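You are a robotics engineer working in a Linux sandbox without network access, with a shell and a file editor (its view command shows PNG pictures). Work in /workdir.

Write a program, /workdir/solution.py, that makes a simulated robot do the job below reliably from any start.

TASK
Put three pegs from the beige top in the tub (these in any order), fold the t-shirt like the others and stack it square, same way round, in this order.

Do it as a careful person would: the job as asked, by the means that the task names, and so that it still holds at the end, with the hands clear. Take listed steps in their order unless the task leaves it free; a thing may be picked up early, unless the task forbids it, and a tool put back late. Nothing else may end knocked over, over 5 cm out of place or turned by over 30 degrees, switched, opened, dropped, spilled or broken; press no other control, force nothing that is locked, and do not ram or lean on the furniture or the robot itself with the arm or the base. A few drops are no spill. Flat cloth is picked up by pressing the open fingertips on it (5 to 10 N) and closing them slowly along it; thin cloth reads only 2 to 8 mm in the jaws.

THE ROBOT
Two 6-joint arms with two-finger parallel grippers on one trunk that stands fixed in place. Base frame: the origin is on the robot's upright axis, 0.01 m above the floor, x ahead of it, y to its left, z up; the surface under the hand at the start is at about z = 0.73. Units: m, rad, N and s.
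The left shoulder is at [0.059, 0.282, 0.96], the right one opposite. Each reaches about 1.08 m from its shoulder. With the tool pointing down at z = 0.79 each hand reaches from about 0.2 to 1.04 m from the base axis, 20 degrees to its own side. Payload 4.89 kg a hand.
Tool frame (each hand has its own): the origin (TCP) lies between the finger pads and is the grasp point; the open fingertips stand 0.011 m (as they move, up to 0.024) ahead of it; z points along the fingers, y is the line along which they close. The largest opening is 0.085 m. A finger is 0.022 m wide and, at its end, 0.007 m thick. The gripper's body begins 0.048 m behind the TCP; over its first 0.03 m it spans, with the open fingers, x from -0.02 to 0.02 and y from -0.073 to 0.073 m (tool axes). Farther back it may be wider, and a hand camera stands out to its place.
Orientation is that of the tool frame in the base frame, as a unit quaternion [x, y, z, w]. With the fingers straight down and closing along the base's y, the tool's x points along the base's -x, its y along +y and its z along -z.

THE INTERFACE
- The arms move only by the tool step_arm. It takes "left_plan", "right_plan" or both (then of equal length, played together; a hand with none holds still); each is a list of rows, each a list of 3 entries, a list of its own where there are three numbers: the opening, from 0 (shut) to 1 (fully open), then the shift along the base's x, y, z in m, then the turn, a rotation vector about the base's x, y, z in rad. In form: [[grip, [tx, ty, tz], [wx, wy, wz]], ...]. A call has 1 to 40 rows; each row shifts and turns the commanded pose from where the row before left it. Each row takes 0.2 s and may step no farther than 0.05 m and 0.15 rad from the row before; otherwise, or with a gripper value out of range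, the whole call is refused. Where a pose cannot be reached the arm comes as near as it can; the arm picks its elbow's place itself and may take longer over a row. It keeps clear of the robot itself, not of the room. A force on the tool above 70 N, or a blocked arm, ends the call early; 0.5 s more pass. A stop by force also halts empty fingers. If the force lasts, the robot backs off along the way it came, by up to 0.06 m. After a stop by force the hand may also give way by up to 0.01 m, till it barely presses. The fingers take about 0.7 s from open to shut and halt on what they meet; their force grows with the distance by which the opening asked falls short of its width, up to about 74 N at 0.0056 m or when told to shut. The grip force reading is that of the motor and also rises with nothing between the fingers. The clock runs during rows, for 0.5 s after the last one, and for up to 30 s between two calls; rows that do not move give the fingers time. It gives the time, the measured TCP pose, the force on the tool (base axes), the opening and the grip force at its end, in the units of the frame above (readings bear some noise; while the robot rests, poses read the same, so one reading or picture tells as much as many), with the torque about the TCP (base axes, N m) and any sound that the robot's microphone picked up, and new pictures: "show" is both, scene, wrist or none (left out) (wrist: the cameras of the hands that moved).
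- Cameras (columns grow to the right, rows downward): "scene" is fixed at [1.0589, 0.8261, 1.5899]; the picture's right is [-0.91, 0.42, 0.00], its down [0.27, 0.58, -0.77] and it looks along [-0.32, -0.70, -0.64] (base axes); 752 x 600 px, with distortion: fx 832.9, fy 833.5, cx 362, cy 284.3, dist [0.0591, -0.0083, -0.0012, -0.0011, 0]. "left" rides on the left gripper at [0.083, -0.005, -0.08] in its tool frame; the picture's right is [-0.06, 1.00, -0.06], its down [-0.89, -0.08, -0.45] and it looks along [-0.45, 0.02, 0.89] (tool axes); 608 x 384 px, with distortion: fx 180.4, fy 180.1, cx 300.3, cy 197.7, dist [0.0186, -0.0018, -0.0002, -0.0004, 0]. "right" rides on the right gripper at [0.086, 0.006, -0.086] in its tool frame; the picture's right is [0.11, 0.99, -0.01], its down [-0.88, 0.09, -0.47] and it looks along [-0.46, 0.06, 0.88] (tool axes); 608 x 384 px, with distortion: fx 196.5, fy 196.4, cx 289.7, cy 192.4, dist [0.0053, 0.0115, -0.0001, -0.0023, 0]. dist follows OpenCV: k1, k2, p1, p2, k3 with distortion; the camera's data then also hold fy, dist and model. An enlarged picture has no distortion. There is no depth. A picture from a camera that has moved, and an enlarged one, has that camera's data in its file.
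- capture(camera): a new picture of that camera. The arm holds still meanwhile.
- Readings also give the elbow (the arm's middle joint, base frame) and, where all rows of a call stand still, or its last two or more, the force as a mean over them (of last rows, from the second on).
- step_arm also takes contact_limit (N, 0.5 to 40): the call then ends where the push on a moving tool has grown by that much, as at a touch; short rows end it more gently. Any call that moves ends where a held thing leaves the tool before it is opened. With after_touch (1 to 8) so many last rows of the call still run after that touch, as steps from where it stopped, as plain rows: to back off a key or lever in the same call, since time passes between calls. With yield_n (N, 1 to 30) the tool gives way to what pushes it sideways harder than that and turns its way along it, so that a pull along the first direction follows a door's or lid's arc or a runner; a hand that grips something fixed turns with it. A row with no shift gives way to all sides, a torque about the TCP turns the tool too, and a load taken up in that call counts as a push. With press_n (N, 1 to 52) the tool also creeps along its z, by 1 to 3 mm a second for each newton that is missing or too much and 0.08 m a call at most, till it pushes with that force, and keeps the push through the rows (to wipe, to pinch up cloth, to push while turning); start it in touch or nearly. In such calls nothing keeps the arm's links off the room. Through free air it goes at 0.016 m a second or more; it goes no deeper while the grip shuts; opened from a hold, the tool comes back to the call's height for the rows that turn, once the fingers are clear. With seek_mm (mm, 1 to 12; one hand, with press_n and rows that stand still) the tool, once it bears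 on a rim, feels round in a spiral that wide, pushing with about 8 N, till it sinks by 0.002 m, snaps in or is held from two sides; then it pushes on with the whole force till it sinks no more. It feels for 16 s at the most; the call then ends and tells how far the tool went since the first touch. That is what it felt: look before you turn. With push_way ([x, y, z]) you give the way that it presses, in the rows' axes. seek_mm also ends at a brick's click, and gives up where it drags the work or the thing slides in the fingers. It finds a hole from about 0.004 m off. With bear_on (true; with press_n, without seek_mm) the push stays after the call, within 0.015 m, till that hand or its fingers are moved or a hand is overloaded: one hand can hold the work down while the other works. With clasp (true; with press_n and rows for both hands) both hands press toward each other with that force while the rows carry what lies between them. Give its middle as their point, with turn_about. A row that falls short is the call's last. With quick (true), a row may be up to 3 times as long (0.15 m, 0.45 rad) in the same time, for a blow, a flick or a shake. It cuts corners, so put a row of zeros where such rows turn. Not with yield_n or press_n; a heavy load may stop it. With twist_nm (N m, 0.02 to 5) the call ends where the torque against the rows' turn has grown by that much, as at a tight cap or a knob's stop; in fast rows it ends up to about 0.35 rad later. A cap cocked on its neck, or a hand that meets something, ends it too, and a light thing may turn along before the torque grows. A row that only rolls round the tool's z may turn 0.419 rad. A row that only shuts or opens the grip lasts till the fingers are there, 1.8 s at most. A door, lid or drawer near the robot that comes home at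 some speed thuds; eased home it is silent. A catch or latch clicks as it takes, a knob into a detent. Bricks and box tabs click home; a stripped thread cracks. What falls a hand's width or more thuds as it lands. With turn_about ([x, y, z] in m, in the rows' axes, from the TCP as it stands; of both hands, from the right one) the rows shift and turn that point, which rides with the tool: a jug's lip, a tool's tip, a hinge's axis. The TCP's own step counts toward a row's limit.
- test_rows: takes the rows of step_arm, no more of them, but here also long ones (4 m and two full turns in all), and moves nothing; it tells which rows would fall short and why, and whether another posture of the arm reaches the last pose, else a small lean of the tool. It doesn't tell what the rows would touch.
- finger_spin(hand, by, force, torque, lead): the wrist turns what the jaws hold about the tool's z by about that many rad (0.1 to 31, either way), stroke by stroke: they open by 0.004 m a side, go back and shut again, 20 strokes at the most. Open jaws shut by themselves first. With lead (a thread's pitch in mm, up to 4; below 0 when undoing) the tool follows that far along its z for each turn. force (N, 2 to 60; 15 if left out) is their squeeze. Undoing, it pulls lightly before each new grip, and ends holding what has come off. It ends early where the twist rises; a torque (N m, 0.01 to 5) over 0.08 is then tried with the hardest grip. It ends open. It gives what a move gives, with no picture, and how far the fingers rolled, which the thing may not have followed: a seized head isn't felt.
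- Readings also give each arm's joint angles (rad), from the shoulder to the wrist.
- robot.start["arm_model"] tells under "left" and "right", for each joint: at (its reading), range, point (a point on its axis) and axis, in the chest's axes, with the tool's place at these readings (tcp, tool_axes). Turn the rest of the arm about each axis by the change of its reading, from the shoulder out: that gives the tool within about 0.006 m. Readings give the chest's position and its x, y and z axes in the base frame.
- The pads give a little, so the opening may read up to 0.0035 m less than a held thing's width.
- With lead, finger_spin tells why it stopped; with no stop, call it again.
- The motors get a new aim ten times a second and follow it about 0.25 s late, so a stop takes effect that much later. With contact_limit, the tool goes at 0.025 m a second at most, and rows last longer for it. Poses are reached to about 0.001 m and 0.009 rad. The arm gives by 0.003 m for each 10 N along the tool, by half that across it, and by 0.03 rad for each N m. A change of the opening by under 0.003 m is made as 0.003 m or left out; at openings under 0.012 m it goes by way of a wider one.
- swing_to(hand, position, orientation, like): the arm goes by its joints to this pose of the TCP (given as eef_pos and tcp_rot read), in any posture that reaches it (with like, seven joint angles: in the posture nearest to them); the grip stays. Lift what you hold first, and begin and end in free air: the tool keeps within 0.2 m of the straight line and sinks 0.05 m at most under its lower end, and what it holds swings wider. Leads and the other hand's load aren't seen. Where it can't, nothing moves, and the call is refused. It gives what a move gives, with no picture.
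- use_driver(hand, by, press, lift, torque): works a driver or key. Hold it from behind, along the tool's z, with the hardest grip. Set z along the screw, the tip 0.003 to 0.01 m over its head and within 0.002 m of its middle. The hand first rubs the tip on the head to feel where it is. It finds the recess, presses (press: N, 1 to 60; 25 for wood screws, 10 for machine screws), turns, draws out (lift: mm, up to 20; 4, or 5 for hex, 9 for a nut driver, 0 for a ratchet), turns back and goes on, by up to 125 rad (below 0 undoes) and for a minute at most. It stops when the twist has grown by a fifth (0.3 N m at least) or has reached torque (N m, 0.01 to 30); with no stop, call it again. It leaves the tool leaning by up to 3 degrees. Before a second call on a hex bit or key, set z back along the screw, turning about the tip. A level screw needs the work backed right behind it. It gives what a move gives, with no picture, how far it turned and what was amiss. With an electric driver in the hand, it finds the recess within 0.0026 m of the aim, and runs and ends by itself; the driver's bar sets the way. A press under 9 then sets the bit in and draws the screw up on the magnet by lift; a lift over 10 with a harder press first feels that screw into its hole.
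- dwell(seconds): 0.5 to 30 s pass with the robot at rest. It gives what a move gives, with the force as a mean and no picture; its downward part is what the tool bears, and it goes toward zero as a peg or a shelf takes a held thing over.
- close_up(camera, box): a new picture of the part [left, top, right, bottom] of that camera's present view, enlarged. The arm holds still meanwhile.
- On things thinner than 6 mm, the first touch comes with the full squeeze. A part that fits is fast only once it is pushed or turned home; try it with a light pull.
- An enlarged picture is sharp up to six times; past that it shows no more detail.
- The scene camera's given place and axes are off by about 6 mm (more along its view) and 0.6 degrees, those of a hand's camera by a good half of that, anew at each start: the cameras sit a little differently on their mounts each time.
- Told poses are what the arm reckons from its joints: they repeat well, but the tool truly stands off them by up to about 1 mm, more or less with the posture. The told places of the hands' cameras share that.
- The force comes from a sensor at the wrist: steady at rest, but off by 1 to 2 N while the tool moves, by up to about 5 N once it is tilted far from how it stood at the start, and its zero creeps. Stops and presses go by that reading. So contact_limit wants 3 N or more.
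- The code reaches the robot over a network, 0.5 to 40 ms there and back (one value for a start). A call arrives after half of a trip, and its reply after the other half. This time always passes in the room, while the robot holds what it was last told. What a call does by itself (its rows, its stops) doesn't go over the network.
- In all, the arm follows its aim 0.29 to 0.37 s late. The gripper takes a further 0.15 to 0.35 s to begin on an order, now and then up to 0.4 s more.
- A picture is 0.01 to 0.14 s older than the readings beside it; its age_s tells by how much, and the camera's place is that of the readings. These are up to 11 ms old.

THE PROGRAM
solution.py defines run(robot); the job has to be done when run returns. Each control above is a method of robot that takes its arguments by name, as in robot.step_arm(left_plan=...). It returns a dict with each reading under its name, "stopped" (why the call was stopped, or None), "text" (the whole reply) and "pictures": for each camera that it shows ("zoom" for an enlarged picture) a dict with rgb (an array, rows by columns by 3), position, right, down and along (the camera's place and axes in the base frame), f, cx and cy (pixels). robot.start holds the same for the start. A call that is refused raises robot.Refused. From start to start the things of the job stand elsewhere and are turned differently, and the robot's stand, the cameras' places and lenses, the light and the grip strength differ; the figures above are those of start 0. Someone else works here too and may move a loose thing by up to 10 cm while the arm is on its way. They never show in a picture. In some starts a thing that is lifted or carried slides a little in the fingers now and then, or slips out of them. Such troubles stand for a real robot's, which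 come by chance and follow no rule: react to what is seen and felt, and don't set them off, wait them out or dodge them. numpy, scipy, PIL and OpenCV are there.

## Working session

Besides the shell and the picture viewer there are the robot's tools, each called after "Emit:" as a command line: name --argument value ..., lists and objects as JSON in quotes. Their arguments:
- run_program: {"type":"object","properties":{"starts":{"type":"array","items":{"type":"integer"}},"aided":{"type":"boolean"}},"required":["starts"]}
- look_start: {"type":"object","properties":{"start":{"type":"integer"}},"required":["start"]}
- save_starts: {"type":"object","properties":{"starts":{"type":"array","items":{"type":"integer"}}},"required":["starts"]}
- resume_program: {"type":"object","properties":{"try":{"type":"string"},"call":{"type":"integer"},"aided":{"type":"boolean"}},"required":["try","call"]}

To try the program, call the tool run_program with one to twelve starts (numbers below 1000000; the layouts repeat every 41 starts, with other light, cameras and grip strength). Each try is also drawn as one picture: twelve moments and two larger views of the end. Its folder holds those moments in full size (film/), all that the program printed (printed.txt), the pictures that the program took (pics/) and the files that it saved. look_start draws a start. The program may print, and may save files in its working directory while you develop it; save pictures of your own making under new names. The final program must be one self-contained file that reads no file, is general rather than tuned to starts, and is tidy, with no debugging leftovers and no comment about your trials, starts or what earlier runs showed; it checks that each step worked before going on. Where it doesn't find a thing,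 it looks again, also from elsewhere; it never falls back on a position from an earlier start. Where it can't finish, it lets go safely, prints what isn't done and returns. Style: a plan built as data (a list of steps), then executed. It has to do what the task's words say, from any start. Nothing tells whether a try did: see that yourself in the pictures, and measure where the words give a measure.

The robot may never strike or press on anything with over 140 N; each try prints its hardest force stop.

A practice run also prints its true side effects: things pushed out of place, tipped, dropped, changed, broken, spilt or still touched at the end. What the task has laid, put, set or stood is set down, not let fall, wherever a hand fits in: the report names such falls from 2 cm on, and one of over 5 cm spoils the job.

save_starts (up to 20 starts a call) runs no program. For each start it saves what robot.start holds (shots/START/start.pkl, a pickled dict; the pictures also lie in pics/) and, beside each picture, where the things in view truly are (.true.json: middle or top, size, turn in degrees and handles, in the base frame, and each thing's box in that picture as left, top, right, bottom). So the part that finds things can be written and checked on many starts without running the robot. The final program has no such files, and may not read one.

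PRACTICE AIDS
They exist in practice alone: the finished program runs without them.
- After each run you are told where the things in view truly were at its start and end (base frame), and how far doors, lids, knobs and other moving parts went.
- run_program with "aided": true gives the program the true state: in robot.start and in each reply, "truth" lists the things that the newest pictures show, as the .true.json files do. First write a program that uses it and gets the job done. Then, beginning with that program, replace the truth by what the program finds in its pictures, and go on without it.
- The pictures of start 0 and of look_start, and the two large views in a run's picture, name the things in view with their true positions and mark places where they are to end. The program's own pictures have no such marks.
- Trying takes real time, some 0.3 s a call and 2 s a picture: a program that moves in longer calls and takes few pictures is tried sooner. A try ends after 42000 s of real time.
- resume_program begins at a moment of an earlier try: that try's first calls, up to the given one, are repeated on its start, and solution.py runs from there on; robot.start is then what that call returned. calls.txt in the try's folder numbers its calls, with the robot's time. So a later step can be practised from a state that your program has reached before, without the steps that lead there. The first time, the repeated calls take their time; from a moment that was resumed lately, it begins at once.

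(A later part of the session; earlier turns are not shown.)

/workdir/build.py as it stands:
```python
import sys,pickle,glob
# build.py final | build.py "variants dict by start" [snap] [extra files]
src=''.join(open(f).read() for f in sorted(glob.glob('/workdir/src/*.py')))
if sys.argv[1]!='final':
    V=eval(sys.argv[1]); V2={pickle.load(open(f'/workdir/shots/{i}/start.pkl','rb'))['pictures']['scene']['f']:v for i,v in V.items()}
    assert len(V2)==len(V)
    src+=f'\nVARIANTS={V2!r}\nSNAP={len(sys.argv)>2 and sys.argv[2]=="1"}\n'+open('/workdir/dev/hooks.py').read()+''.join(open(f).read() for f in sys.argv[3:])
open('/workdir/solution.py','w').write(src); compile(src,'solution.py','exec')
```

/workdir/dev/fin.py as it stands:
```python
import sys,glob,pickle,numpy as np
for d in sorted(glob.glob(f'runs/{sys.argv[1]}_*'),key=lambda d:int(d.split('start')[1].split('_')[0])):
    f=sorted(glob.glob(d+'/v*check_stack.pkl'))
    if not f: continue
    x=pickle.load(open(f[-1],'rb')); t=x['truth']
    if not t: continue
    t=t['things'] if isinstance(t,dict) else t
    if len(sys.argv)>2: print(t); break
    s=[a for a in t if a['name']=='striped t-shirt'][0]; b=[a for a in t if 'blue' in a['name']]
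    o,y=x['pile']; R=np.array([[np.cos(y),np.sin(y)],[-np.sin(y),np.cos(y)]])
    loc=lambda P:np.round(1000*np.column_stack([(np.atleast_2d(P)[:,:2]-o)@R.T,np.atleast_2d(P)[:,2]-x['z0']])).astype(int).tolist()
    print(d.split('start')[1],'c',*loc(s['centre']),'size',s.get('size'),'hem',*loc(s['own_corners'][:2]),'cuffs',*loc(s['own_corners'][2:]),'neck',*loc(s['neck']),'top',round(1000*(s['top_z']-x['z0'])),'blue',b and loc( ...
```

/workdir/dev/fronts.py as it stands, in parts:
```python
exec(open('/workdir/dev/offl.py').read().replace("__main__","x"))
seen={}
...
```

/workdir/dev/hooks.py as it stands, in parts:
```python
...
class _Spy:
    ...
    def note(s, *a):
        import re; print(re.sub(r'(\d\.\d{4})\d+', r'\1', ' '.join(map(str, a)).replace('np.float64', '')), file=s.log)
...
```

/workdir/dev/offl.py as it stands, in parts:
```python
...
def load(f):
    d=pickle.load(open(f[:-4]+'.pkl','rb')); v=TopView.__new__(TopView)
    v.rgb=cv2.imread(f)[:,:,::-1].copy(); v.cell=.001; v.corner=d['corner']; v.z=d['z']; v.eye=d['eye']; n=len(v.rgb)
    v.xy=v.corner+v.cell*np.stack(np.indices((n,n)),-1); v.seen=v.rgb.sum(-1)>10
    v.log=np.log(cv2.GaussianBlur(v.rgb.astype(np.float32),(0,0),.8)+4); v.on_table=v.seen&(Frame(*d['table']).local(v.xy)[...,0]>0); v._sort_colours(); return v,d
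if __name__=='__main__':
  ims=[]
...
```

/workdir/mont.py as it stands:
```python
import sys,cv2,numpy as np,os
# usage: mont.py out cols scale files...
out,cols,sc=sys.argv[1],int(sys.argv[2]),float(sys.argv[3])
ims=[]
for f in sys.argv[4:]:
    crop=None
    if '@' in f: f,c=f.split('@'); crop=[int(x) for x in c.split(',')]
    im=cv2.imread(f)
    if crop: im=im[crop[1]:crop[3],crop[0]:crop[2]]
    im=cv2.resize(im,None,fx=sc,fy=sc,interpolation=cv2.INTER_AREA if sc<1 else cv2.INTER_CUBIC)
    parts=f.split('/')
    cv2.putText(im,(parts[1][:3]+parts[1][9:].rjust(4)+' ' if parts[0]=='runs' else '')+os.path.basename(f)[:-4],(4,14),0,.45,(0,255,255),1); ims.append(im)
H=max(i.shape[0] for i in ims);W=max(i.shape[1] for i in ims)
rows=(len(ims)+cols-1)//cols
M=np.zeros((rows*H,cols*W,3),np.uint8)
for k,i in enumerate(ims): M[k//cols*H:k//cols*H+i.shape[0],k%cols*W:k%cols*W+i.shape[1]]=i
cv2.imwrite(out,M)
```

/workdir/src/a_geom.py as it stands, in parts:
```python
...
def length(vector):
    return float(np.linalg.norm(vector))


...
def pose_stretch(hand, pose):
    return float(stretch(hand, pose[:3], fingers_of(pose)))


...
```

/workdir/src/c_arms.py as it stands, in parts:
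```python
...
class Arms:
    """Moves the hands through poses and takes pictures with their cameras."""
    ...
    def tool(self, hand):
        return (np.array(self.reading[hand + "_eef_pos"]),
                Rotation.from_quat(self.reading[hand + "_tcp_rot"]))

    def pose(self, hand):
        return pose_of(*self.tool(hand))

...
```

View /workdir/pics/m0.png

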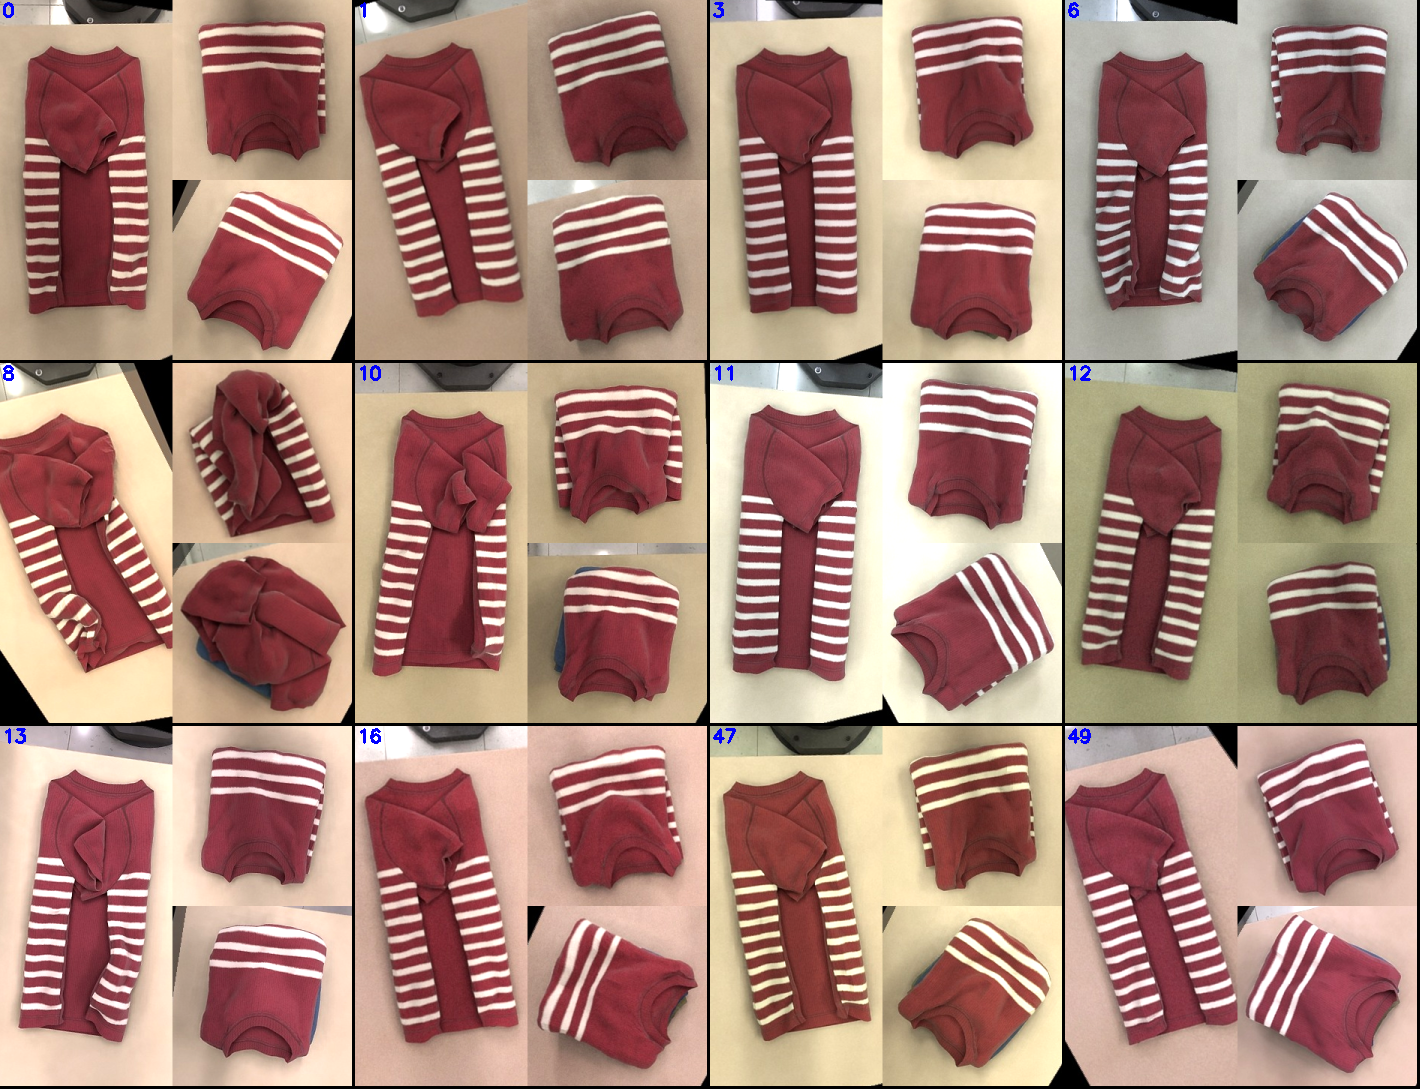

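```bash
cd /workdir && grep -n "fold_half\|turn_in\|^hem \|packet" runs/025_start8/log.txt | grep -v "look\|view" | cut -c1-200 | sed 's/ w=[0-9]*//'; python3 dev/fin.py 025; rm -f pics/m0.png; python3 mont.py pics/m0.png 4 0.7 runs/025_start8/v*fold_sides.jpg runs/025_start8/v*fold_half.jpg
```

```text
105:hem margin 0.0237
151:[136] fold_sides/turn_in/pinch t=258.5 | l [0.7557, 0.2513, 0.8028] F[-0.1, -0.1, 0.2] g0.0365 0.0 
152:[137] fold_sides/turn_in/pinch t=259.3 | l [0.7563, 0.2503, 0.7824] F[-0.1, 0.1, 0.2] g0.0365 0.0 
153:[138] fold_sides/turn_in/pinch t=263.0 | l [0.7624, 0.2342, 0.775] F[0.1, 1.2, 6.7] g0.0021 66.7 
154:[139] fold_sides/turn_in t=266.6 | l [0.8128, 0.068, 0.7952] F[0.0, 0.5, 0.3] g0.0021 66.9 
155:[140] fold_sides/turn_in/let_go t=267.9 | l [0.8128, 0.0681, 0.7951] F[-0.1, 0.5, 0.7] g0.0181 0.1 
156:[141] fold_sides/turn_in/let_go t=269.5 | l [0.8243, 0.0262, 0.8516] F[-0.1, 0.9, -0.3] g0.0181 0.1 
160:[144] fold_sides/turn_in/pinch t=275.6 | l [0.8626, -0.1005, 0.803] F[0.3, 1.5, 0.0] g0.0359 0.1 
161:[145] fold_sides/turn_in/pinch t=276.4 | l [0.8621, -0.0996, 0.785] F[0.0, 1.4, 0.2] g0.0359 0.0 
162:[146] fold_sides/turn_in/pinch t=280.1 | l [0.8562, -0.0842, 0.7767] F[-0.5, -0.2, 6.7] g0.0025 67.0 
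163:[147] fold_sides/turn_in t=283.9 | l [0.8137, 0.0807, 0.7911] F[-0.3, 0.7, 1.1] g0.0025 67.6 
164:[148] fold_sides/turn_in/let_go t=285.8 | l [0.8137, 0.0807, 0.7909] F[0.0, 0.6, 0.9] g0.0177 0.0 
165:[149] fold_sides/turn_in/let_go t=287.4 | l [0.7988, 0.1235, 0.8486] F[0.4, 0.5, -0.2] g0.0181 0.0 
169:[152] fold_sides/turn_in/pinch t=293.2 | l [1.0043, 0.0297, 0.8764] F[0.2, 1.6, -0.1] g0.034 0.1 
170:[153] fold_sides/turn_in/pinch t=294.0 | l [1.0052, 0.0286, 0.8661] F[0.8, 1.9, 0.1] g0.034 0.0 
171:[154] fold_sides/turn_in/pinch t=294.9 | l [1.0053, 0.0279, 0.8542] F[0.5, 1.8, -0.1] g0.034 0.1 
172:[155] fold_sides/turn_in/pinch t=298.5 | l [1.0, 0.0441, 0.8221] F[0.3, 1.4, 0.2] g0.0 50.4 
173:[156] fold_sides/turn_in/pinch t=299.8 | l [1.0067, 0.0326, 0.8239] F[0.4, 2.2, 0.6] g0.0 50.8 
174:[157] fold_sides/turn_in/pinch t=301.2 | l [1.0068, 0.0326, 0.824] F[0.7, 2.3, 0.2] g0.0401 0.0 
175:[158] fold_sides/turn_in/pinch t=302.0 | l [1.0067, 0.0323, 0.8207] F[0.5, 2.3, 0.4] g0.0401 0.1 
176:[159] fold_sides/turn_in/pinch t=305.9 | l [1.0003, 0.0502, 0.7784] F[-0.1, 2.4, -0.1] g0.0 51.0 
177:[160] fold_sides/turn_in/pinch t=306.9 | l [1.0071, 0.0356, 0.8025] F[0.4, 1.8, 0.3] g0.0 50.4 
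178:[161] fold_sides/turn_in/pinch t=307.8 | l [1.0073, 0.0359, 0.8027] F[0.3, 2.0, 0.3] g0.0 51.3 
179:[162] fold_sides/turn_in/pinch t=309.2 | l [1.0071, 0.0351, 0.803] F[0.3, 2.1, 0.4] g0.0464 0.0 
180:[163] fold_sides/turn_in/pinch t=310.1 | l [1.007, 0.0351, 0.8018] F[0.6, 1.5, 0.1] g0.0464 0.1 
181:[164] fold_sides/turn_in/pinch t=314.1 | l [0.9995, 0.0544, 0.7763] F[1.4, -0.4, 10.2] g0.0032 66.8 
182:[165] fold_sides/turn_in t=317.3 | l [1.0056, 0.118, 0.789] F[-0.3, 0.3, 0.6] g0.0029 66.8 
183:[166] fold_sides/turn_in/let_go t=318.5 | l [1.0055, 0.1179, 0.7887] F[-0.6, 0.5, 0.3] g0.0181 0.1 
184:[167] fold_sides/turn_in/let_go t=320.2 | l [0.9912, 0.1604, 0.8489] F[-0.2, 0.8, 0.6] g0.0181 0.0 
190:[172] fold_half/pinch t=331.3 | l [0.5006, 0.4597, 1.0843] F[0.3, -0.2, 0.2] g0.0181 0.0 
191:[173] fold_half/pinch t=334.4 | l [0.6937, 0.0934, 0.8577] F[0.0, 0.0, 0.5] g0.0441 0.0 | r [0.7411, -0.0221, 0.8583] F[0.3, -0.2, -0.4] g0.0435 0.1 
192:[174] fold_half/pinch t=335.4 | l [0.6951, 0.0942, 0.7846] F[0.4, 0.6, 0.0] g0.0441 0.0 | r [0.7411, -0.0231, 0.7845] F[0.9, 0.5, 0.3] g0.0435 0.0 
193:[175] fold_half/pinch t=339.4 | l [0.7155, 0.1021, 0.7751] F[-1.5, -0.7, 6.3] g0.0 54.1 | r [0.7614, -0.0154, 0.7772] F[-1.9, 0.6, 6.5] g0.0044 10.0 
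194:[176] fold_half/pinch t=340.5 | l [0.6941, 0.0947, 0.8009] F[0.4, 0.5, 0.0] g0.0 54.1 
195:[177] fold_half/pinch t=341.9 | l [0.6936, 0.0946, 0.8012] F[0.1, 0.8, -0.2] g0.0496 0.0 
196:[178] fold_half/pinch t=342.8 | l [0.6945, 0.0942, 0.7837] F[-0.1, 0.2, 0.3] g0.0496 0.0 
197:[179] fold_half/pinch t=347.0 | l [0.718, 0.1023, 0.7752] F[-1.9, -0.5, 8.2] g0.0 53.9 
198:[180] fold_half/pinch t=348.1 | l [0.6944, 0.0957, 0.7994] F[0.1, 0.7, 0.1] g0.0 53.8 
199:[181] fold_half/pinch t=349.7 | l [0.6939, 0.0957, 0.7999] F[0.0, 0.5, 0.1] g0.0564 0.1 
200:[182] fold_half/pinch t=350.6 | l [0.6947, 0.0939, 0.7836] F[-0.2, -0.1, 0.1] g0.0564 0.0 
201:[183] fold_half/pinch t=355.0 | l [0.7205, 0.1027, 0.7753] F[-1.8, -1.3, 10.5] g0.0 54.1 
202:[184] fold_half/pinch t=356.0 | l [0.6937, 0.0955, 0.7983] F[0.3, -0.3, -0.2] g0.0 54.0 
203:[185] fold_half/pinch t=357.7 | l [0.694, 0.0947, 0.7981] F[0.3, 0.2, -0.4] g0.0623 0.1 
204:[186] fold_half/pinch/let_go t=360.0 | l [0.694, 0.0947, 0.7981] F[0.4, 0.1, -0.5] g0.0184 0.1 | r [0.7616, -0.0158, 0.7779] F[-0.7, -0.4, 0.7] g0.0184 0.0 
205:[187] fold_half/pinch/let_go t=361.4 | l [0.6941, 0.0952, 0.858] F[-0.1, 0.2, -0.8] g0.0184 0.0 | r [0.7617, -0.0157, 0.8343] F[0.8, -0.1, -0.1] g0.0184 0.0 
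209:[191] fold_half/pinch t=375.3 | l [0.4987, 0.4603, 1.0834] F[-0.4, -0.2, -0.1] g0.0184 0.1 
210:[192] fold_half/pinch t=378.5 | l [0.6986, 0.1059, 0.8573] F[-0.1, 0.6, 0.1] g0.0445 0.0 | r [0.7523, -0.0208, 0.858] F[-0.1, -0.2, 0.1] g0.0445 0.1 
211:[193] fold_half/pinch t=379.5 | l [0.6983, 0.1065, 0.7851] F[0.2, 0.2, 0.2] g0.0445 0.2 | r [0.7522, -0.0218, 0.7844] F[0.8, 0.1, 0.3] g0.0445 0.1 
212:[194] fold_half/pinch t=383.6 | l [0.7183, 0.1156, 0.7752] F[-1.3, -0.3, 7.0] g0.0015 0.1 | r [0.7725, -0.0135, 0.7771] F[-1.4, -0.6, 6.8] g0.0044 13.4 
213:[195] fold_half t=387.4 | l [0.699, 0.0992, 0.9202] F[0.0, 0.1, -0.5] g0.0 53.9 | r [0.7552, -0.0311, 0.9188] F[0.7, 0.3, -0.1] g0.0044 12.0 
216:hem [((-0.1059), (0.0352)), ((0.0010), (-0.1188))]
217:[198] fold_half t=390.3 | l [0.8433, 0.1378, 0.8053] F[-0.2, -0.6, 0.6] g0.0 53.8 | r [0.8765, -0.0139, 0.8035] F[-0.8, 0.4, -0.5] g0.0044 11.9 
218:[199] fold_half/let_go t=391.6 | l [0.8433, 0.1378, 0.8051] F[0.1, -0.8, 0.7] g0.0249 0.1 | r [0.8765, -0.014, 0.8033] F[-0.9, 0.7, -0.1] g0.0253 0.0 
219:[200] fold_half/let_go t=393.4 | l [0.8878, 0.1522, 0.8543] F[0.1, -0.6, 0.1] g0.0249 0.0 | r [0.9218, -0.0017, 0.8528] F[-0.9, 0.8, -0.7] g0.0253 0.1 
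223:packet ((0.2233), (0.1396)) [ 0.0427 -0.0698] 0.0435
233:packet ((0.2222), (0.1403)) [-0.0388 -0.0725 ] 0.0117
0 c [-12, -2, 53] size None hem [60, 28, 53] [61, -21, 49] cuffs [14, -7, 47] [-1, -44, 55] neck [77, -4, 45] top 72 blue [[0, 0, 28]]
1 c [-7, 1, 51] size None hem [47, 4, 51] [42, -1, 49] cuffs [56, -10, 49] [19, -41, 56] neck [84, 13, 41] top 71 blue [[-1, 0, 28]]
3 c [-11, 0, 52] size None hem [63, 20, 52] [58, -7, 56] cuffs [43, 8, 47] [7, -49, 52] neck [73, 12, 51] top 71 blue [[0, 0, 28]]
6 c [-7, 1, 54] size None hem [63, 5, 55] [46, -7, 53] cuffs [22, -33, 51] [1, -46, 55] neck [83, 1, 49] top 76 blue [[-2, 0, 29]]
8 c [-10, 10, 53] size None hem [91, 58, 38] [57, 72, 41] cuffs [109, -42, 20] [-35, -1, 82] neck [-12, -63, 49] top 82 blue [[-1, 1, 28]]
10 c [0, 5, 56] size None hem [79, 45, 50] [87, -22, 51] cuffs [25, -1, 44] [25, 28, 52] neck [80, -1, 50] top 81 blue [[-1, 0, 28]]
11 c [-12, 1, 53] size None hem [56, 35, 48] [54, 4, 53] cuffs [24, 20, 47] [12, -43, 54] neck [78, -9, 43] top 71 blue [[0, -1, 29]]
12 c [-3, -2, 55] size None hem [71, 23, 58] [75, -10, 52] cuffs [38, -6, 46] [7, -51, 56] neck [82, -4, 52] top 75 blue [[1, 1, 29]]
13 c [-7, -3, 53] size None hem [66, 17, 57] [67, -5, 50] cuffs [28, -27, 48] [-8, -55, 52] neck [77, 6, 52] top 73 blue [[0, 0, 28]]
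16 c [-14, -1, 54] size None hem [68, 49, 57] [63, -34, 52] cuffs [27, -9, 49] [-4, -58, 54] neck [70, 15, 46] top 76 blue [[1, 0, 29]]
47 c [-4, 1, 53] size None hem [69, 33, 54] [65, -14, 51] cuffs [21, 48, 52] [-4, -41, 52] neck [84, 1, 47] top 77 blue [[0, 2, 28]]
49 c [-13, -2, 53] size None hem [74, 35, 54] [49, -21, 55] cuffs [32, -33, 51] [-5, -51, 54] neck [73, -3, 53] top 76 blue [[1, 1, 29]]
```

View /workdir/pics/m0.png

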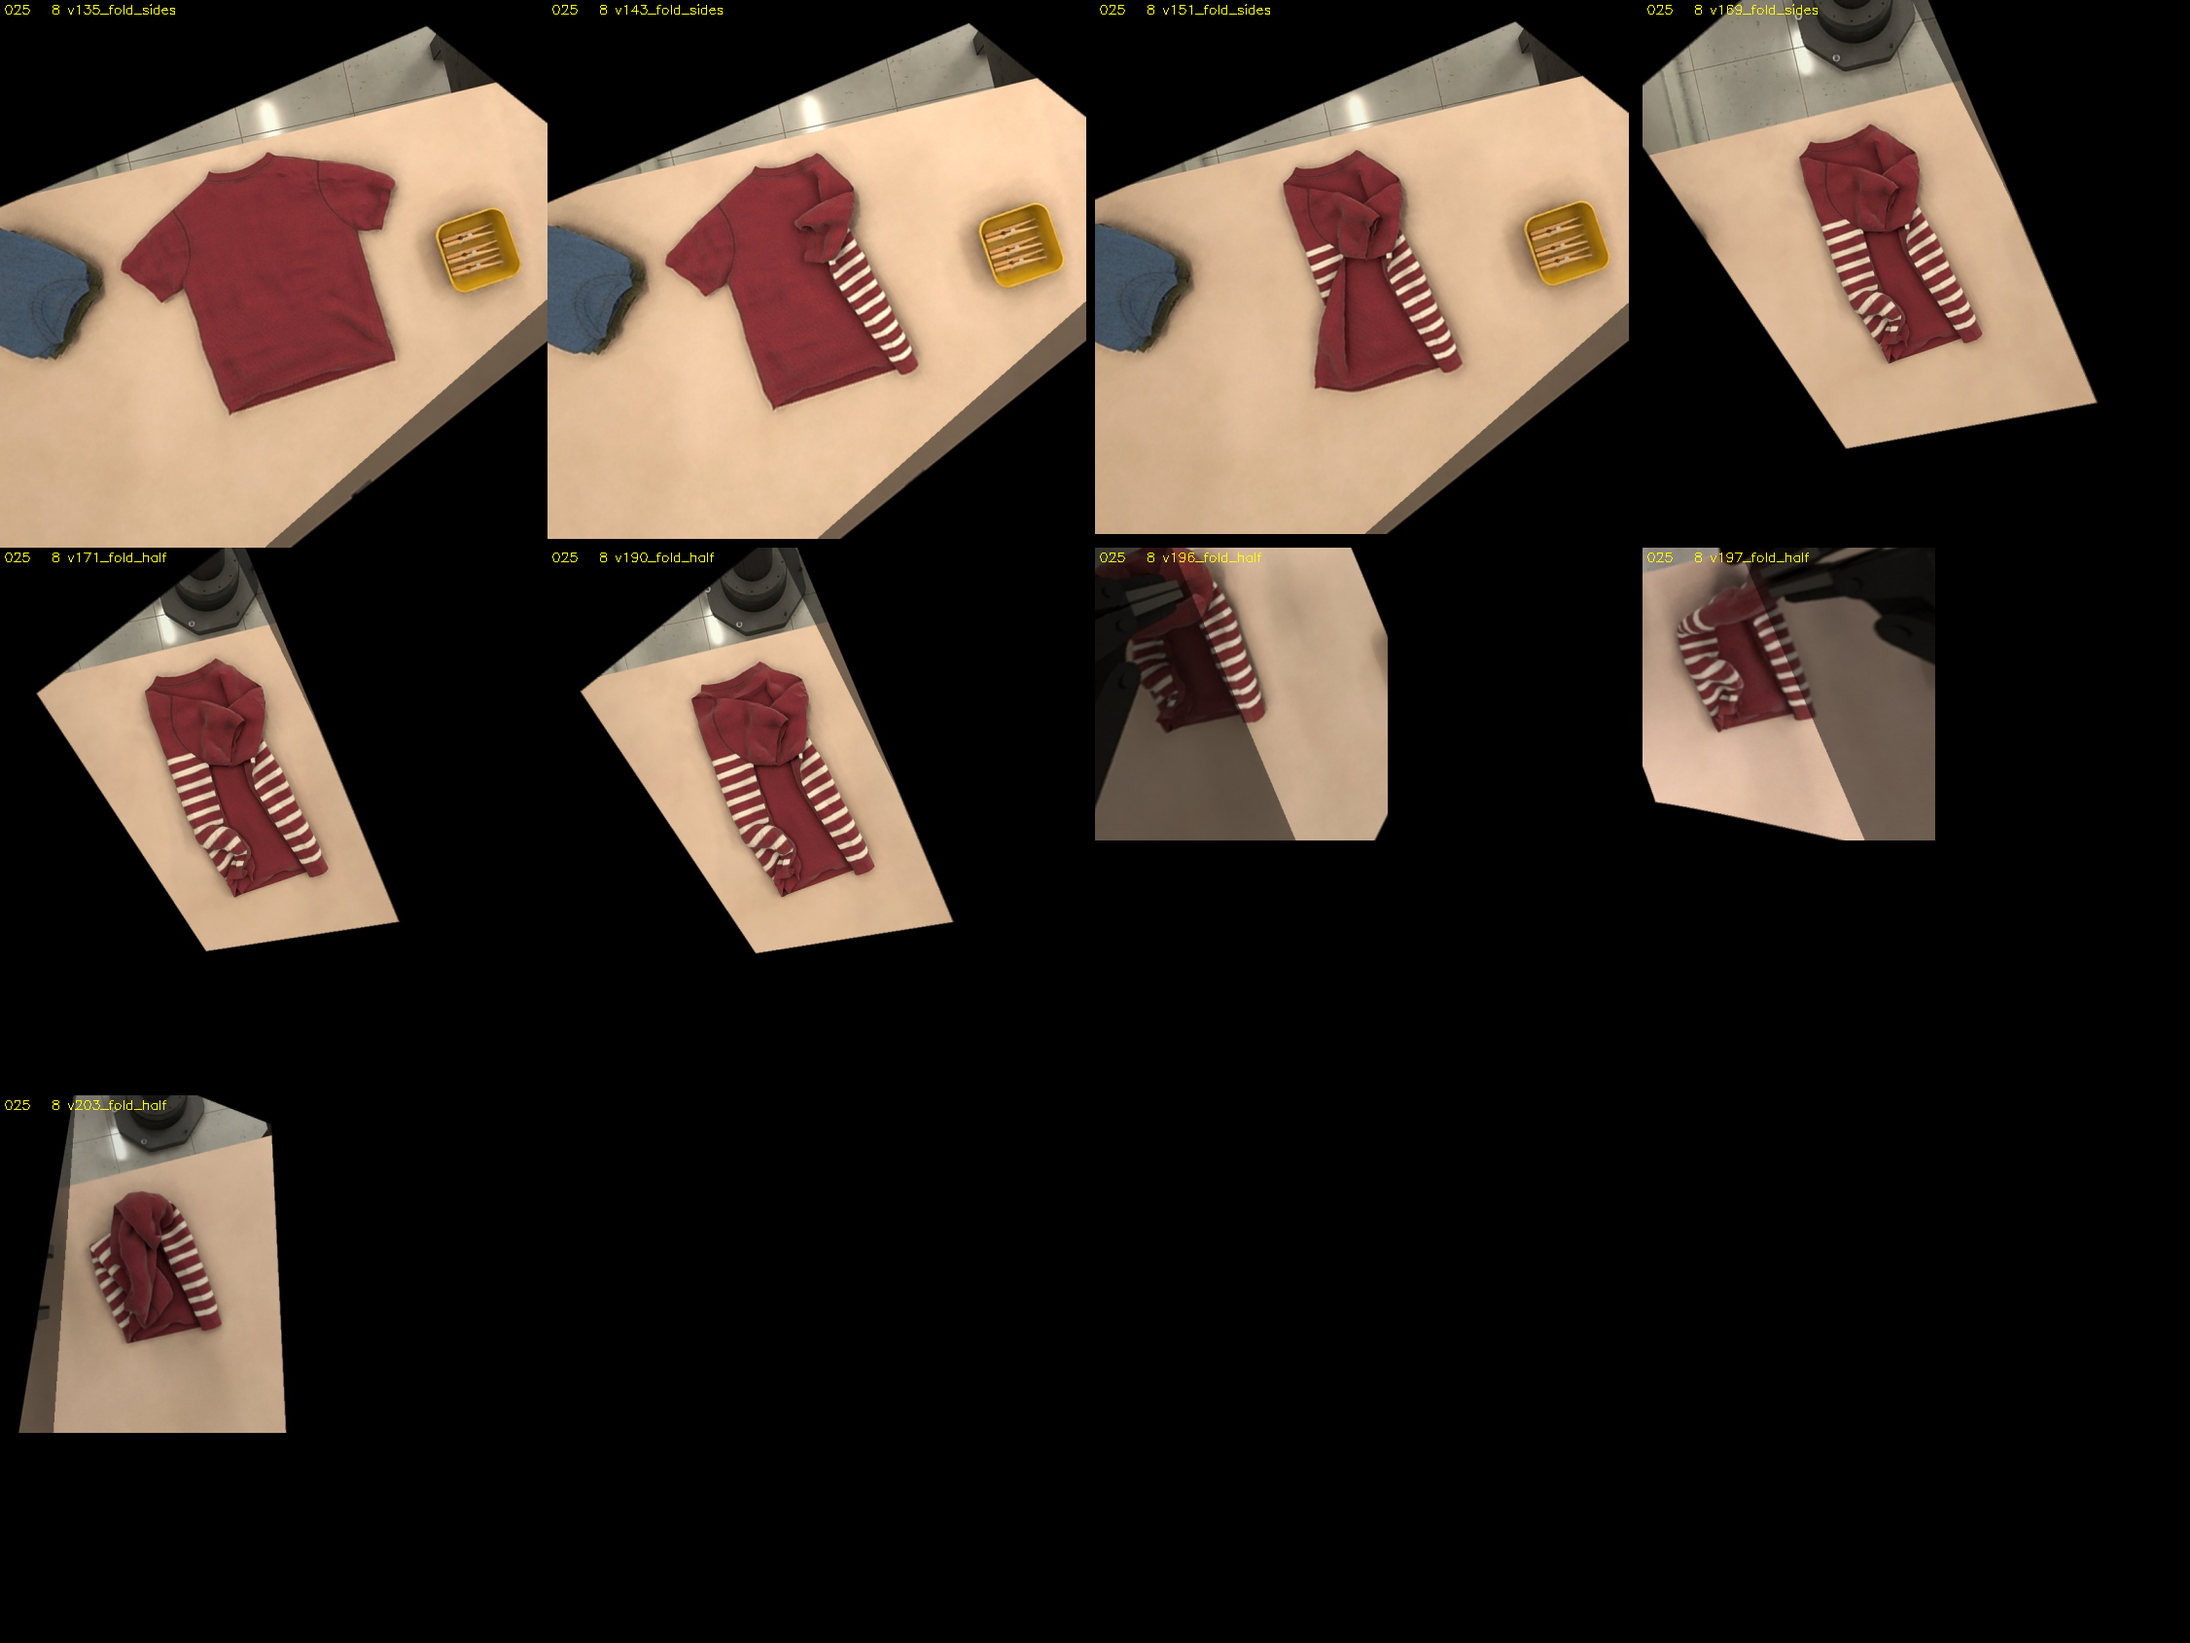

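```bash
cd /workdir && cat > dev/tmp.py <<'E'
exec(open('/workdir/dev/offl.py').read().replace("__main__","x"))
T=[]
for f,P in (('v171',[(0.6951, 0.0942),(0.7155, 0.1021),(0.7411, -0.0231),(0.7614, -0.0154)]),('v190',[(0.6983, 0.1065),(0.7183, 0.1156),(0.7522, -0.0218),(0.7725, -0.0135)])):
    v,x=load(f'/workdir/runs/025_start8/{f}_fold_half.jpg'); im=cv2.resize(v.rgb[:,:,::-1],None,fx=3,fy=3)
    im=np.clip(im*1.5,0,255).astype(np.uint8)
    for p in P: cv2.circle(im,tuple(int(c) for c in ((np.array(p)-v.corner)*3000)[::-1]),6,(0,255,0),-1)
    o=((np.array([.63,-.08])-v.corner)*3000).astype(int); T.append(im[o[0]:o[0]+650,o[1]:o[1]+800])
cv2.imwrite('/workdir/pics/m0.png',np.hstack(T))
E
rm -f pics/m0.png; python3 dev/tmp.py; sed -n 150,156p runs/025_start8/calls.txt | cut -c1-400; cat rs.py; cat dev/rel.py
```

```text
150 290.2 s step_arm
151 290.2 s close_up
152 293.2 s step_arm
153 294.0 s step_arm
154 294.9 s step_arm
155 298.5 s step_arm
156 299.8 s step_arm
import sys,glob,pickle,re,os,numpy as np
# rs.py RUN step "variants" snap [last step]: solution that goes on from the first call of a step in the tries of RUN
run,step,V=sys.argv[1],sys.argv[2],eval(sys.argv[3]); snap=len(sys.argv)>4 and sys.argv[4]=='1'; stop=sys.argv[5] if len(sys.argv)>5 else None
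ST={}
for d in sorted(glob.glob(f'runs/{run}_*')):
    st=int(d.split('start')[1]); log=open(d+'/log.txt').read()
    m=re.search(r'^\[(\d+)\] '+step+r'[/ ]',log,re.M)
    if not m: continue
    n=int(m[1])-1
    x=pickle.load(open(sorted(glob.glob(d+f'/v*_{step}.pkl'))[0],'rb')); x.pop('truth')
    clock=float(open(d+'/calls.txt').read().split('\n%d '%n)[1].split()[0])
    x['fv']=float(re.search(r'fence \[ *\S+ +([-\d.]+)',log)[1]); x['K']=V.get(st,V.get('all',{}))
    p=re.search(r'packet \(\(([\d.]+)\), \(([\d.]+)',log); x['packet']=p and (float(p[1]),float(p[2]))
    ST[clock]=x; print(os.path.basename(d),n,end='; ')
os.system(f'python3 build.py "{{}}" {int(snap)}')
open('solution.py','a').write(f'''
from numpy import array
ST={ST!r}
def _restore(j):
    x=ST[min(ST,key=lambda c:abs(c-j.arms.reading['clock']))]; K.update(x['K'])
    j.z=x['z0']; j.table=Frame(*x['table']); j.tub=Box(Frame(*x['tub']),.1,.1); j.pile=Box(Frame(*x['pile']),.169,.152)
    if 'back' in x: j.lie=Frame(*x['back']); j.shirt_at=j.lie.at(.18,0)
    else: j.shirt_at=j.table.at(.2,0)
    if x['packet'] and 'back' in x: j.packet=Box(j.lie.moved(x['packet'][0]/2),*x['packet'])
    j.arms.fence=j.table.moved(.25,x['fv'],np.pi/2)
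    for h in HANDS: j.arms.mounts[h].error=x['err'][h]
_n=[s.__name__ for _,s in PLAN]
PLAN=[('restore',_restore)]+PLAN[_n.index({step!r}):{f"_n.index({stop!r})+1" if stop else ""}]
'''+''.join(open(f).read() for f in os.environ.get('X','').split()))

# close views of the half fold
_fo=Arms.follow
def _shot(self):
    sc=self.robot.r.capture(camera='scene')['pictures']['scene'] if not hasattr(self,'_sc') else self._sc; self._sc=sc
    if not hasattr(self,'_c'): self._c=(self.pose('left')[:3]+self.pose('right')[:3])/2*[1,1,0]+[0.04,0,0.79]
    r=camera_axes(sc)@(self._c-sc['position']); x,y=sc['cx']+sc['f']*r[0]/r[2],sc['cy']+sc['f']*r[1]/r[2]
    x=max(x,101)
    p=self.robot.close_up(camera='scene',box=[int(x-100),int(y-80),int(x+100),int(y+80)])['pictures']['zoom']
    cv2.imwrite(f'side{self.robot.n:03d}.jpg',p['rgb'][:,:,::-1])
def _fo2(self,paths,speed=0.22,gap=None,**o):
    w=self.robot.where()
    if w=='fold_half' and len(paths['left'])>5:
        n=len(paths['left']); _fo(self,{h:p[:n-3] for h,p in paths.items()},speed)
        for i in range(n-3,n): _fo(self,{h:[p[i]] for h,p in paths.items()},speed); _shot(self)
        return False
    if w=='fold_half/let_go':
        _shot(self)
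        _fo(self,{h:[(self.pose(h)+p[0])/2] for h,p in paths.items()},speed); _shot(self)
        for i in range(len(paths['left'])): _fo(self,{h:[p[i]] for h,p in paths.items()},speed); _shot(self)
        return False
    return _fo(self,paths,speed,gap,**o)
Arms.follow=_fo2
```

View /workdir/pics/m0.png

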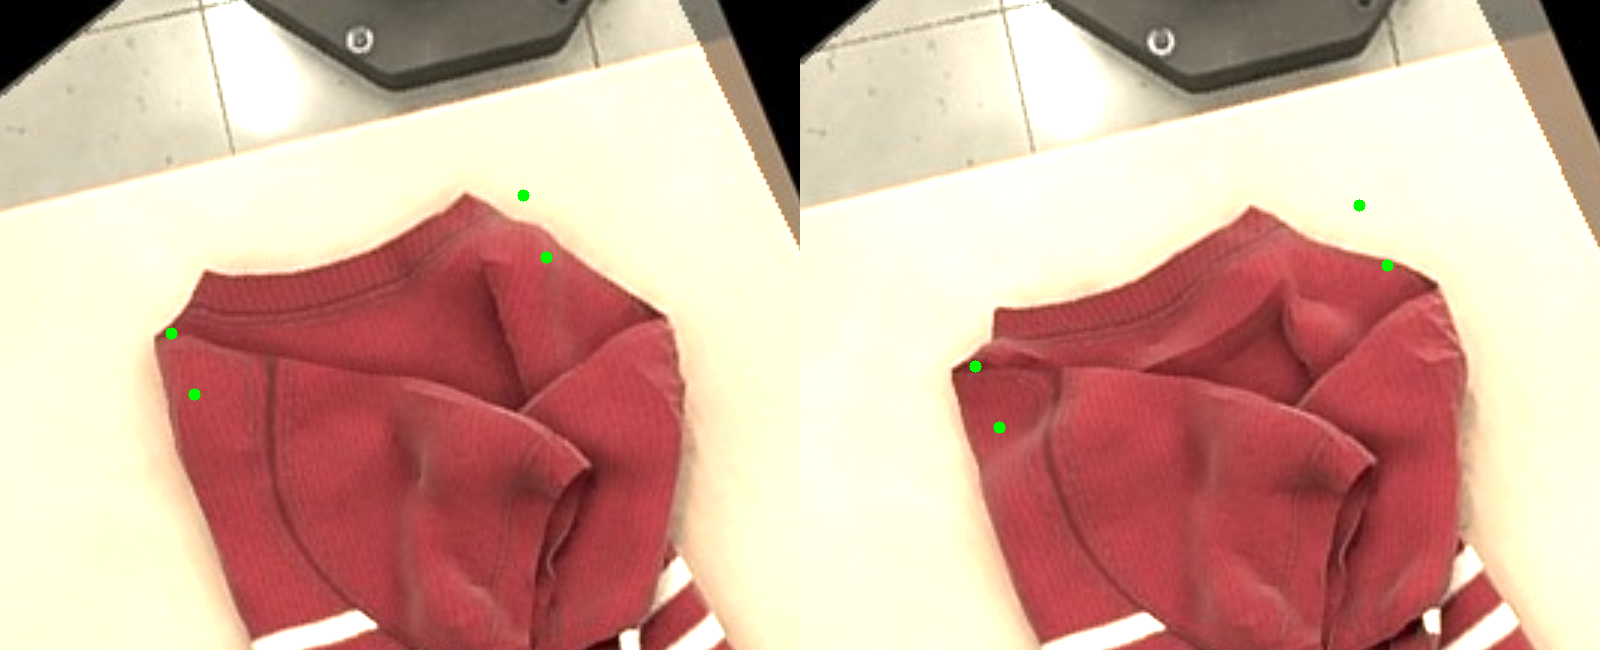

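```bash
cd /workdir && cat > dev/joints.py <<'E'

_pl=Arms._play
def _pl2(self,rows,**o):
    want={h:self.tool(h)[0]+np.sum([r[1] for r in rows[h]],0) for h in rows}
    r=_pl(self,rows,**o)
    for h in rows:
        e=self.tool(h)[0]-want[h]
        if not r and 'press_n' not in o and length(e)>.006: note('SHORT',h,np.round(e,3),self.reading[h+'_joint angles'],self.reading[h+'_elbow'],round(pose_stretch(h,self.pose(h)),3),self.reading['text'][:400].replace('\n',' ').split('clock')[0])
    return r
Arms._play=_pl2
E
cat dev/joints.py >> dev/hooks.py
python3 rs.py 025 fold_sides "{'all':{}}" 0 fold_sides
```

```text
025_start0 106; 025_start1 124; 025_start10 124; 025_start11 121; 025_start12 143; 025_start13 115; 025_start16 117; 025_start3 113; 025_start47 133; 025_start49 119; 025_start6 120; 025_start8 132; 
```

Emit:
resume_program --try "025_start8" --call 149

```text
start 8: the program crashed; ended at 371 s after 41 calls; force stops 0; side effects: none; picture: runs/026_start8/film.png
truly, at the start (base frame, m): peg middle [0.672, 0.221, 0.755], turned -74.0 degrees; shirt tub top [0.817, 0.378, 0.754], turned -71.0 degrees; peg middle [0.714, 0.409, 0.755], turned -82.0 degrees; peg middle [0.744, 0.278, 0.755], turned -116.0 degrees; striped t-shirt middle [0.88, 0.078, 0.753], its own corners (two of the hem, then the upper outer ends) [[0.667, 0.154, 0.751], [0.749, -0.103, 0.754], [1.03, -0.089, 0.752], [0.866, 0.228, 0.779]], the middle of its top edge [1.031, 0.133, 0.751], 100% lying open; tub middle [0.817, 0.378, 0.766], turned -71.0 degrees
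truly, at the end (base frame, m): peg middle [0.843, 0.382, 0.759], turned -73.0 degrees; shirt tub top [0.818, 0.378, 0.754], turned -71.0 degrees; peg middle [0.824, 0.376, 0.759], turned -72.0 degrees; peg middle [0.8, 0.369, 0.759], turned -72.0 degrees; striped t-shirt middle [0.791, -0.154, 0.762], its own corners (two of the hem, then the upper outer ends) [[0.8, -0.169, 0.766], [0.965, -0.126, 0.763], [0.706, -0.189, 0.77], [0.729, -0.191, 0.762]], the middle of its top edge [0.75, -0.224, 0.765], 30% lying open; folded blue t-shirt middle [0.884, -0.286, 0.778]
Traceback (most recent call last):
  File "solution.py", line 1368, in run
    try: _run(spy)
         ~~~~^^^^^
  File "solution.py", line 1314, in run
    step(job)
    ~~~~^^^^^
  File "solution.py", line 1104, in fold_sides
    fold = part(side, edge * [1, side])
  File "solution.py", line 1119, in hem_fold
    edge = lower[(lower @ [0.3, 1]).argmax()]
                 ~~~~~~~~~~~~~~~~~~~~~~~~~^^
ValueError: attempt to get argmax of an empty sequence
```

Emit:
resume_program --try "025_start8" --call 132

```text
start 8: the program ran to its end; ended at 329 s after 40 calls; force stops 0; side effects: none; picture: runs/027_start8/film.png
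truly, at the start (base frame, m): peg middle [0.672, 0.221, 0.755], turned -74.0 degrees; shirt tub top [0.817, 0.378, 0.754], turned -71.0 degrees; peg middle [0.714, 0.409, 0.755], turned -82.0 degrees; peg middle [0.744, 0.278, 0.755], turned -116.0 degrees; striped t-shirt middle [0.88, 0.078, 0.753], its own corners (two of the hem, then the upper outer ends) [[0.667, 0.154, 0.751], [0.749, -0.103, 0.754], [1.03, -0.089, 0.752], [0.866, 0.228, 0.779]], the middle of its top edge [1.031, 0.133, 0.751], 100% lying open; tub middle [0.817, 0.378, 0.766], turned -71.0 degrees
truly, at the end (base frame, m): peg middle [0.843, 0.382, 0.759], turned -73.0 degrees; shirt tub top [0.818, 0.378, 0.754], turned -71.0 degrees; peg middle [0.824, 0.376, 0.759], turned -72.0 degrees; peg middle [0.8, 0.369, 0.759], turned -72.0 degrees; striped t-shirt middle [0.861, 0.093, 0.758], its own corners (two of the hem, then the upper outer ends) [[1.009, 0.213, 0.764], [1.017, 0.1, 0.782], [0.785, 0.1, 0.779], [0.829, 0.057, 0.77]], the middle of its top edge [0.713, 0.033, 0.751], 53% lying open
```

```bash
cd /workdir && grep -v "view " runs/027_start8/log.txt | cut -c1-420 | sed 's/ w=[0-9]*//' | sed -n 17,50p
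```

```text
[20] fold_sides/outline/find/look t=290.0 | l [0.8363, 0.1889, 1.2263] F[-0.2, 0.4, -0.1] g0.0181 0.0 
strip sleeve_fold [[-72, 70], [-76, 74], [-70, 77], [-98, 84], [-122, 91]]
[22] fold_sides/turn_in/pinch t=293.0 | l [1.0056, 0.0313, 0.8818] F[0.2, 2.3, -0.1] g0.034 0.0 
SHORT left [-0.014  0.011  0.08 ] [0.365, 1.497, 0.0, 0.049, 2.161, 2.039, 0.557] [0.453, 0.2618, 0.9909] 0.817 
[23] fold_sides/turn_in/pinch t=293.8 | l [1.0061, 0.0304, 0.8714] F[0.7, 1.7, 0.0] g0.034 0.0 
SHORT left [-0.013  0.01   0.069] [0.368, 1.517, 0.0, 0.04, 2.176, 2.046, 0.553] [0.454, 0.2609, 0.9829] 0.817 
[24] fold_sides/turn_in/pinch t=294.7 | l [1.0065, 0.0299, 0.8603] F[0.4, 1.9, 0.0] g0.034 0.0 
SHORT left [-0.013  0.01   0.077] [0.368, 1.539, 0.0, 0.021, 2.182, 2.044, 0.553] [0.4541, 0.2609, 0.9729] 0.817 
[25] fold_sides/turn_in/pinch t=298.3 | l [1.0009, 0.0459, 0.8304] F[0.5, 1.8, 0.3] g0.0 54.2 
[26] fold_sides/turn_in/pinch t=299.6 | l [1.0085, 0.0349, 0.8287] F[0.2, 1.7, 0.7] g0.0 53.3 
SHORT left [-0.011  0.015  0.026] [0.367, 1.583, 0.0, 0.021, 2.236, 2.063, 0.536] [0.4541, 0.261, 0.955] 0.817 
[27] fold_sides/turn_in/pinch t=301.0 | l [1.0085, 0.0349, 0.8287] F[0.2, 1.7, 0.5] g0.0401 0.0 
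[28] fold_sides/turn_in/pinch t=301.8 | l [1.0084, 0.0333, 0.8247] F[0.8, 1.9, 0.1] g0.0401 0.0 
SHORT left [-0.011  0.013  0.041] [0.368, 1.585, 0.0, 0.033, 2.258, 2.066, 0.525] [0.4539, 0.2599, 0.954] 0.817 
[29] fold_sides/turn_in/pinch t=305.7 | l [1.0019, 0.0528, 0.7824] F[0.2, 1.7, 0.2] g0.0 51.5 
[30] fold_sides/turn_in/pinch t=306.8 | l [1.0086, 0.0379, 0.805] F[0.5, 2.0, 0.1] g0.0 50.8 
SHORT left [-0.011  0.018  0.003] [0.367, 1.616, 0.0, 0.021, 2.279, 2.077, 0.524] [0.4541, 0.2612, 0.9409] 0.817 
[31] fold_sides/turn_in/pinch t=307.7 | l [1.0081, 0.0362, 0.8051] F[0.7, 1.9, 0.0] g0.0 51.3 
SHORT left [-0.011  0.016  0.003] [0.368, 1.616, 0.0, 0.021, 2.279, 2.077, 0.524] [0.4541, 0.2612, 0.9409] 0.817 
[32] fold_sides/turn_in/pinch t=309.1 | l [1.0081, 0.0362, 0.8051] F[0.3, 1.9, 0.1] g0.0464 0.1 
[33] fold_sides/turn_in/pinch t=310.0 | l [1.0082, 0.0365, 0.8029] F[0.9, 1.6, 0.2] g0.0464 0.0 
SHORT left [-0.011  0.017  0.02 ] [0.368, 1.618, 0.0, 0.021, 2.283, 2.077, 0.524] [0.454, 0.261, 0.9399] 0.817 
[34] fold_sides/turn_in/pinch t=314.0 | l [1.0013, 0.0558, 0.7758] F[1.2, -0.3, 9.2] g0.0036 66.9 
[35] fold_sides/turn_in t=317.1 | l [1.005, 0.1174, 0.7886] F[-0.1, 0.6, 0.6] g0.0032 67.0 
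SHORT left [-0.001  0.001 -0.007] [0.007, 1.403, 0.0, 0.428, 2.136, 0.833, 0.443] [0.479, 0.41, 1.0309] 0.799 
[36] fold_sides/turn_in/let_go t=318.3 | l [1.0052, 0.1174, 0.7879] F[-0.3, 0.4, 0.5] g0.0181 0.1 
[37] fold_sides/turn_in/let_go t=319.9 | l [0.9902, 0.1601, 0.8484] F[0.0, 0.5, 0.2] g0.0181 0.1 
[38] fold_sides/outline/find/look t=324.2 | l [0.7987, 0.1368, 1.1058] F[-0.1, -0.2, -0.1] g0.0181 0.1 
strip hem_fold [[-77, 64], [-79, 71], [-76, 78], [-65, 87], [-56, 94]]
[40] stand_clear t=329.5 | l [0.4992, 0.4603, 1.0837] F[0.1, -0.1, 0.2] g0.0181 0.0 
z 0.7493 table (array([0.6601, 0.0560]), 0.2391) pile (array([ 0.8814, -0.2706 ]), 1.1006, (0.169, 0.152)) err {'left': array([ 2.9,  0.8, -4.8, -1.7, -1.6, -0.4]), 'right': array([ 1.7, -0.1, -2.4, -6.8,  0. ,  3.9])}
```

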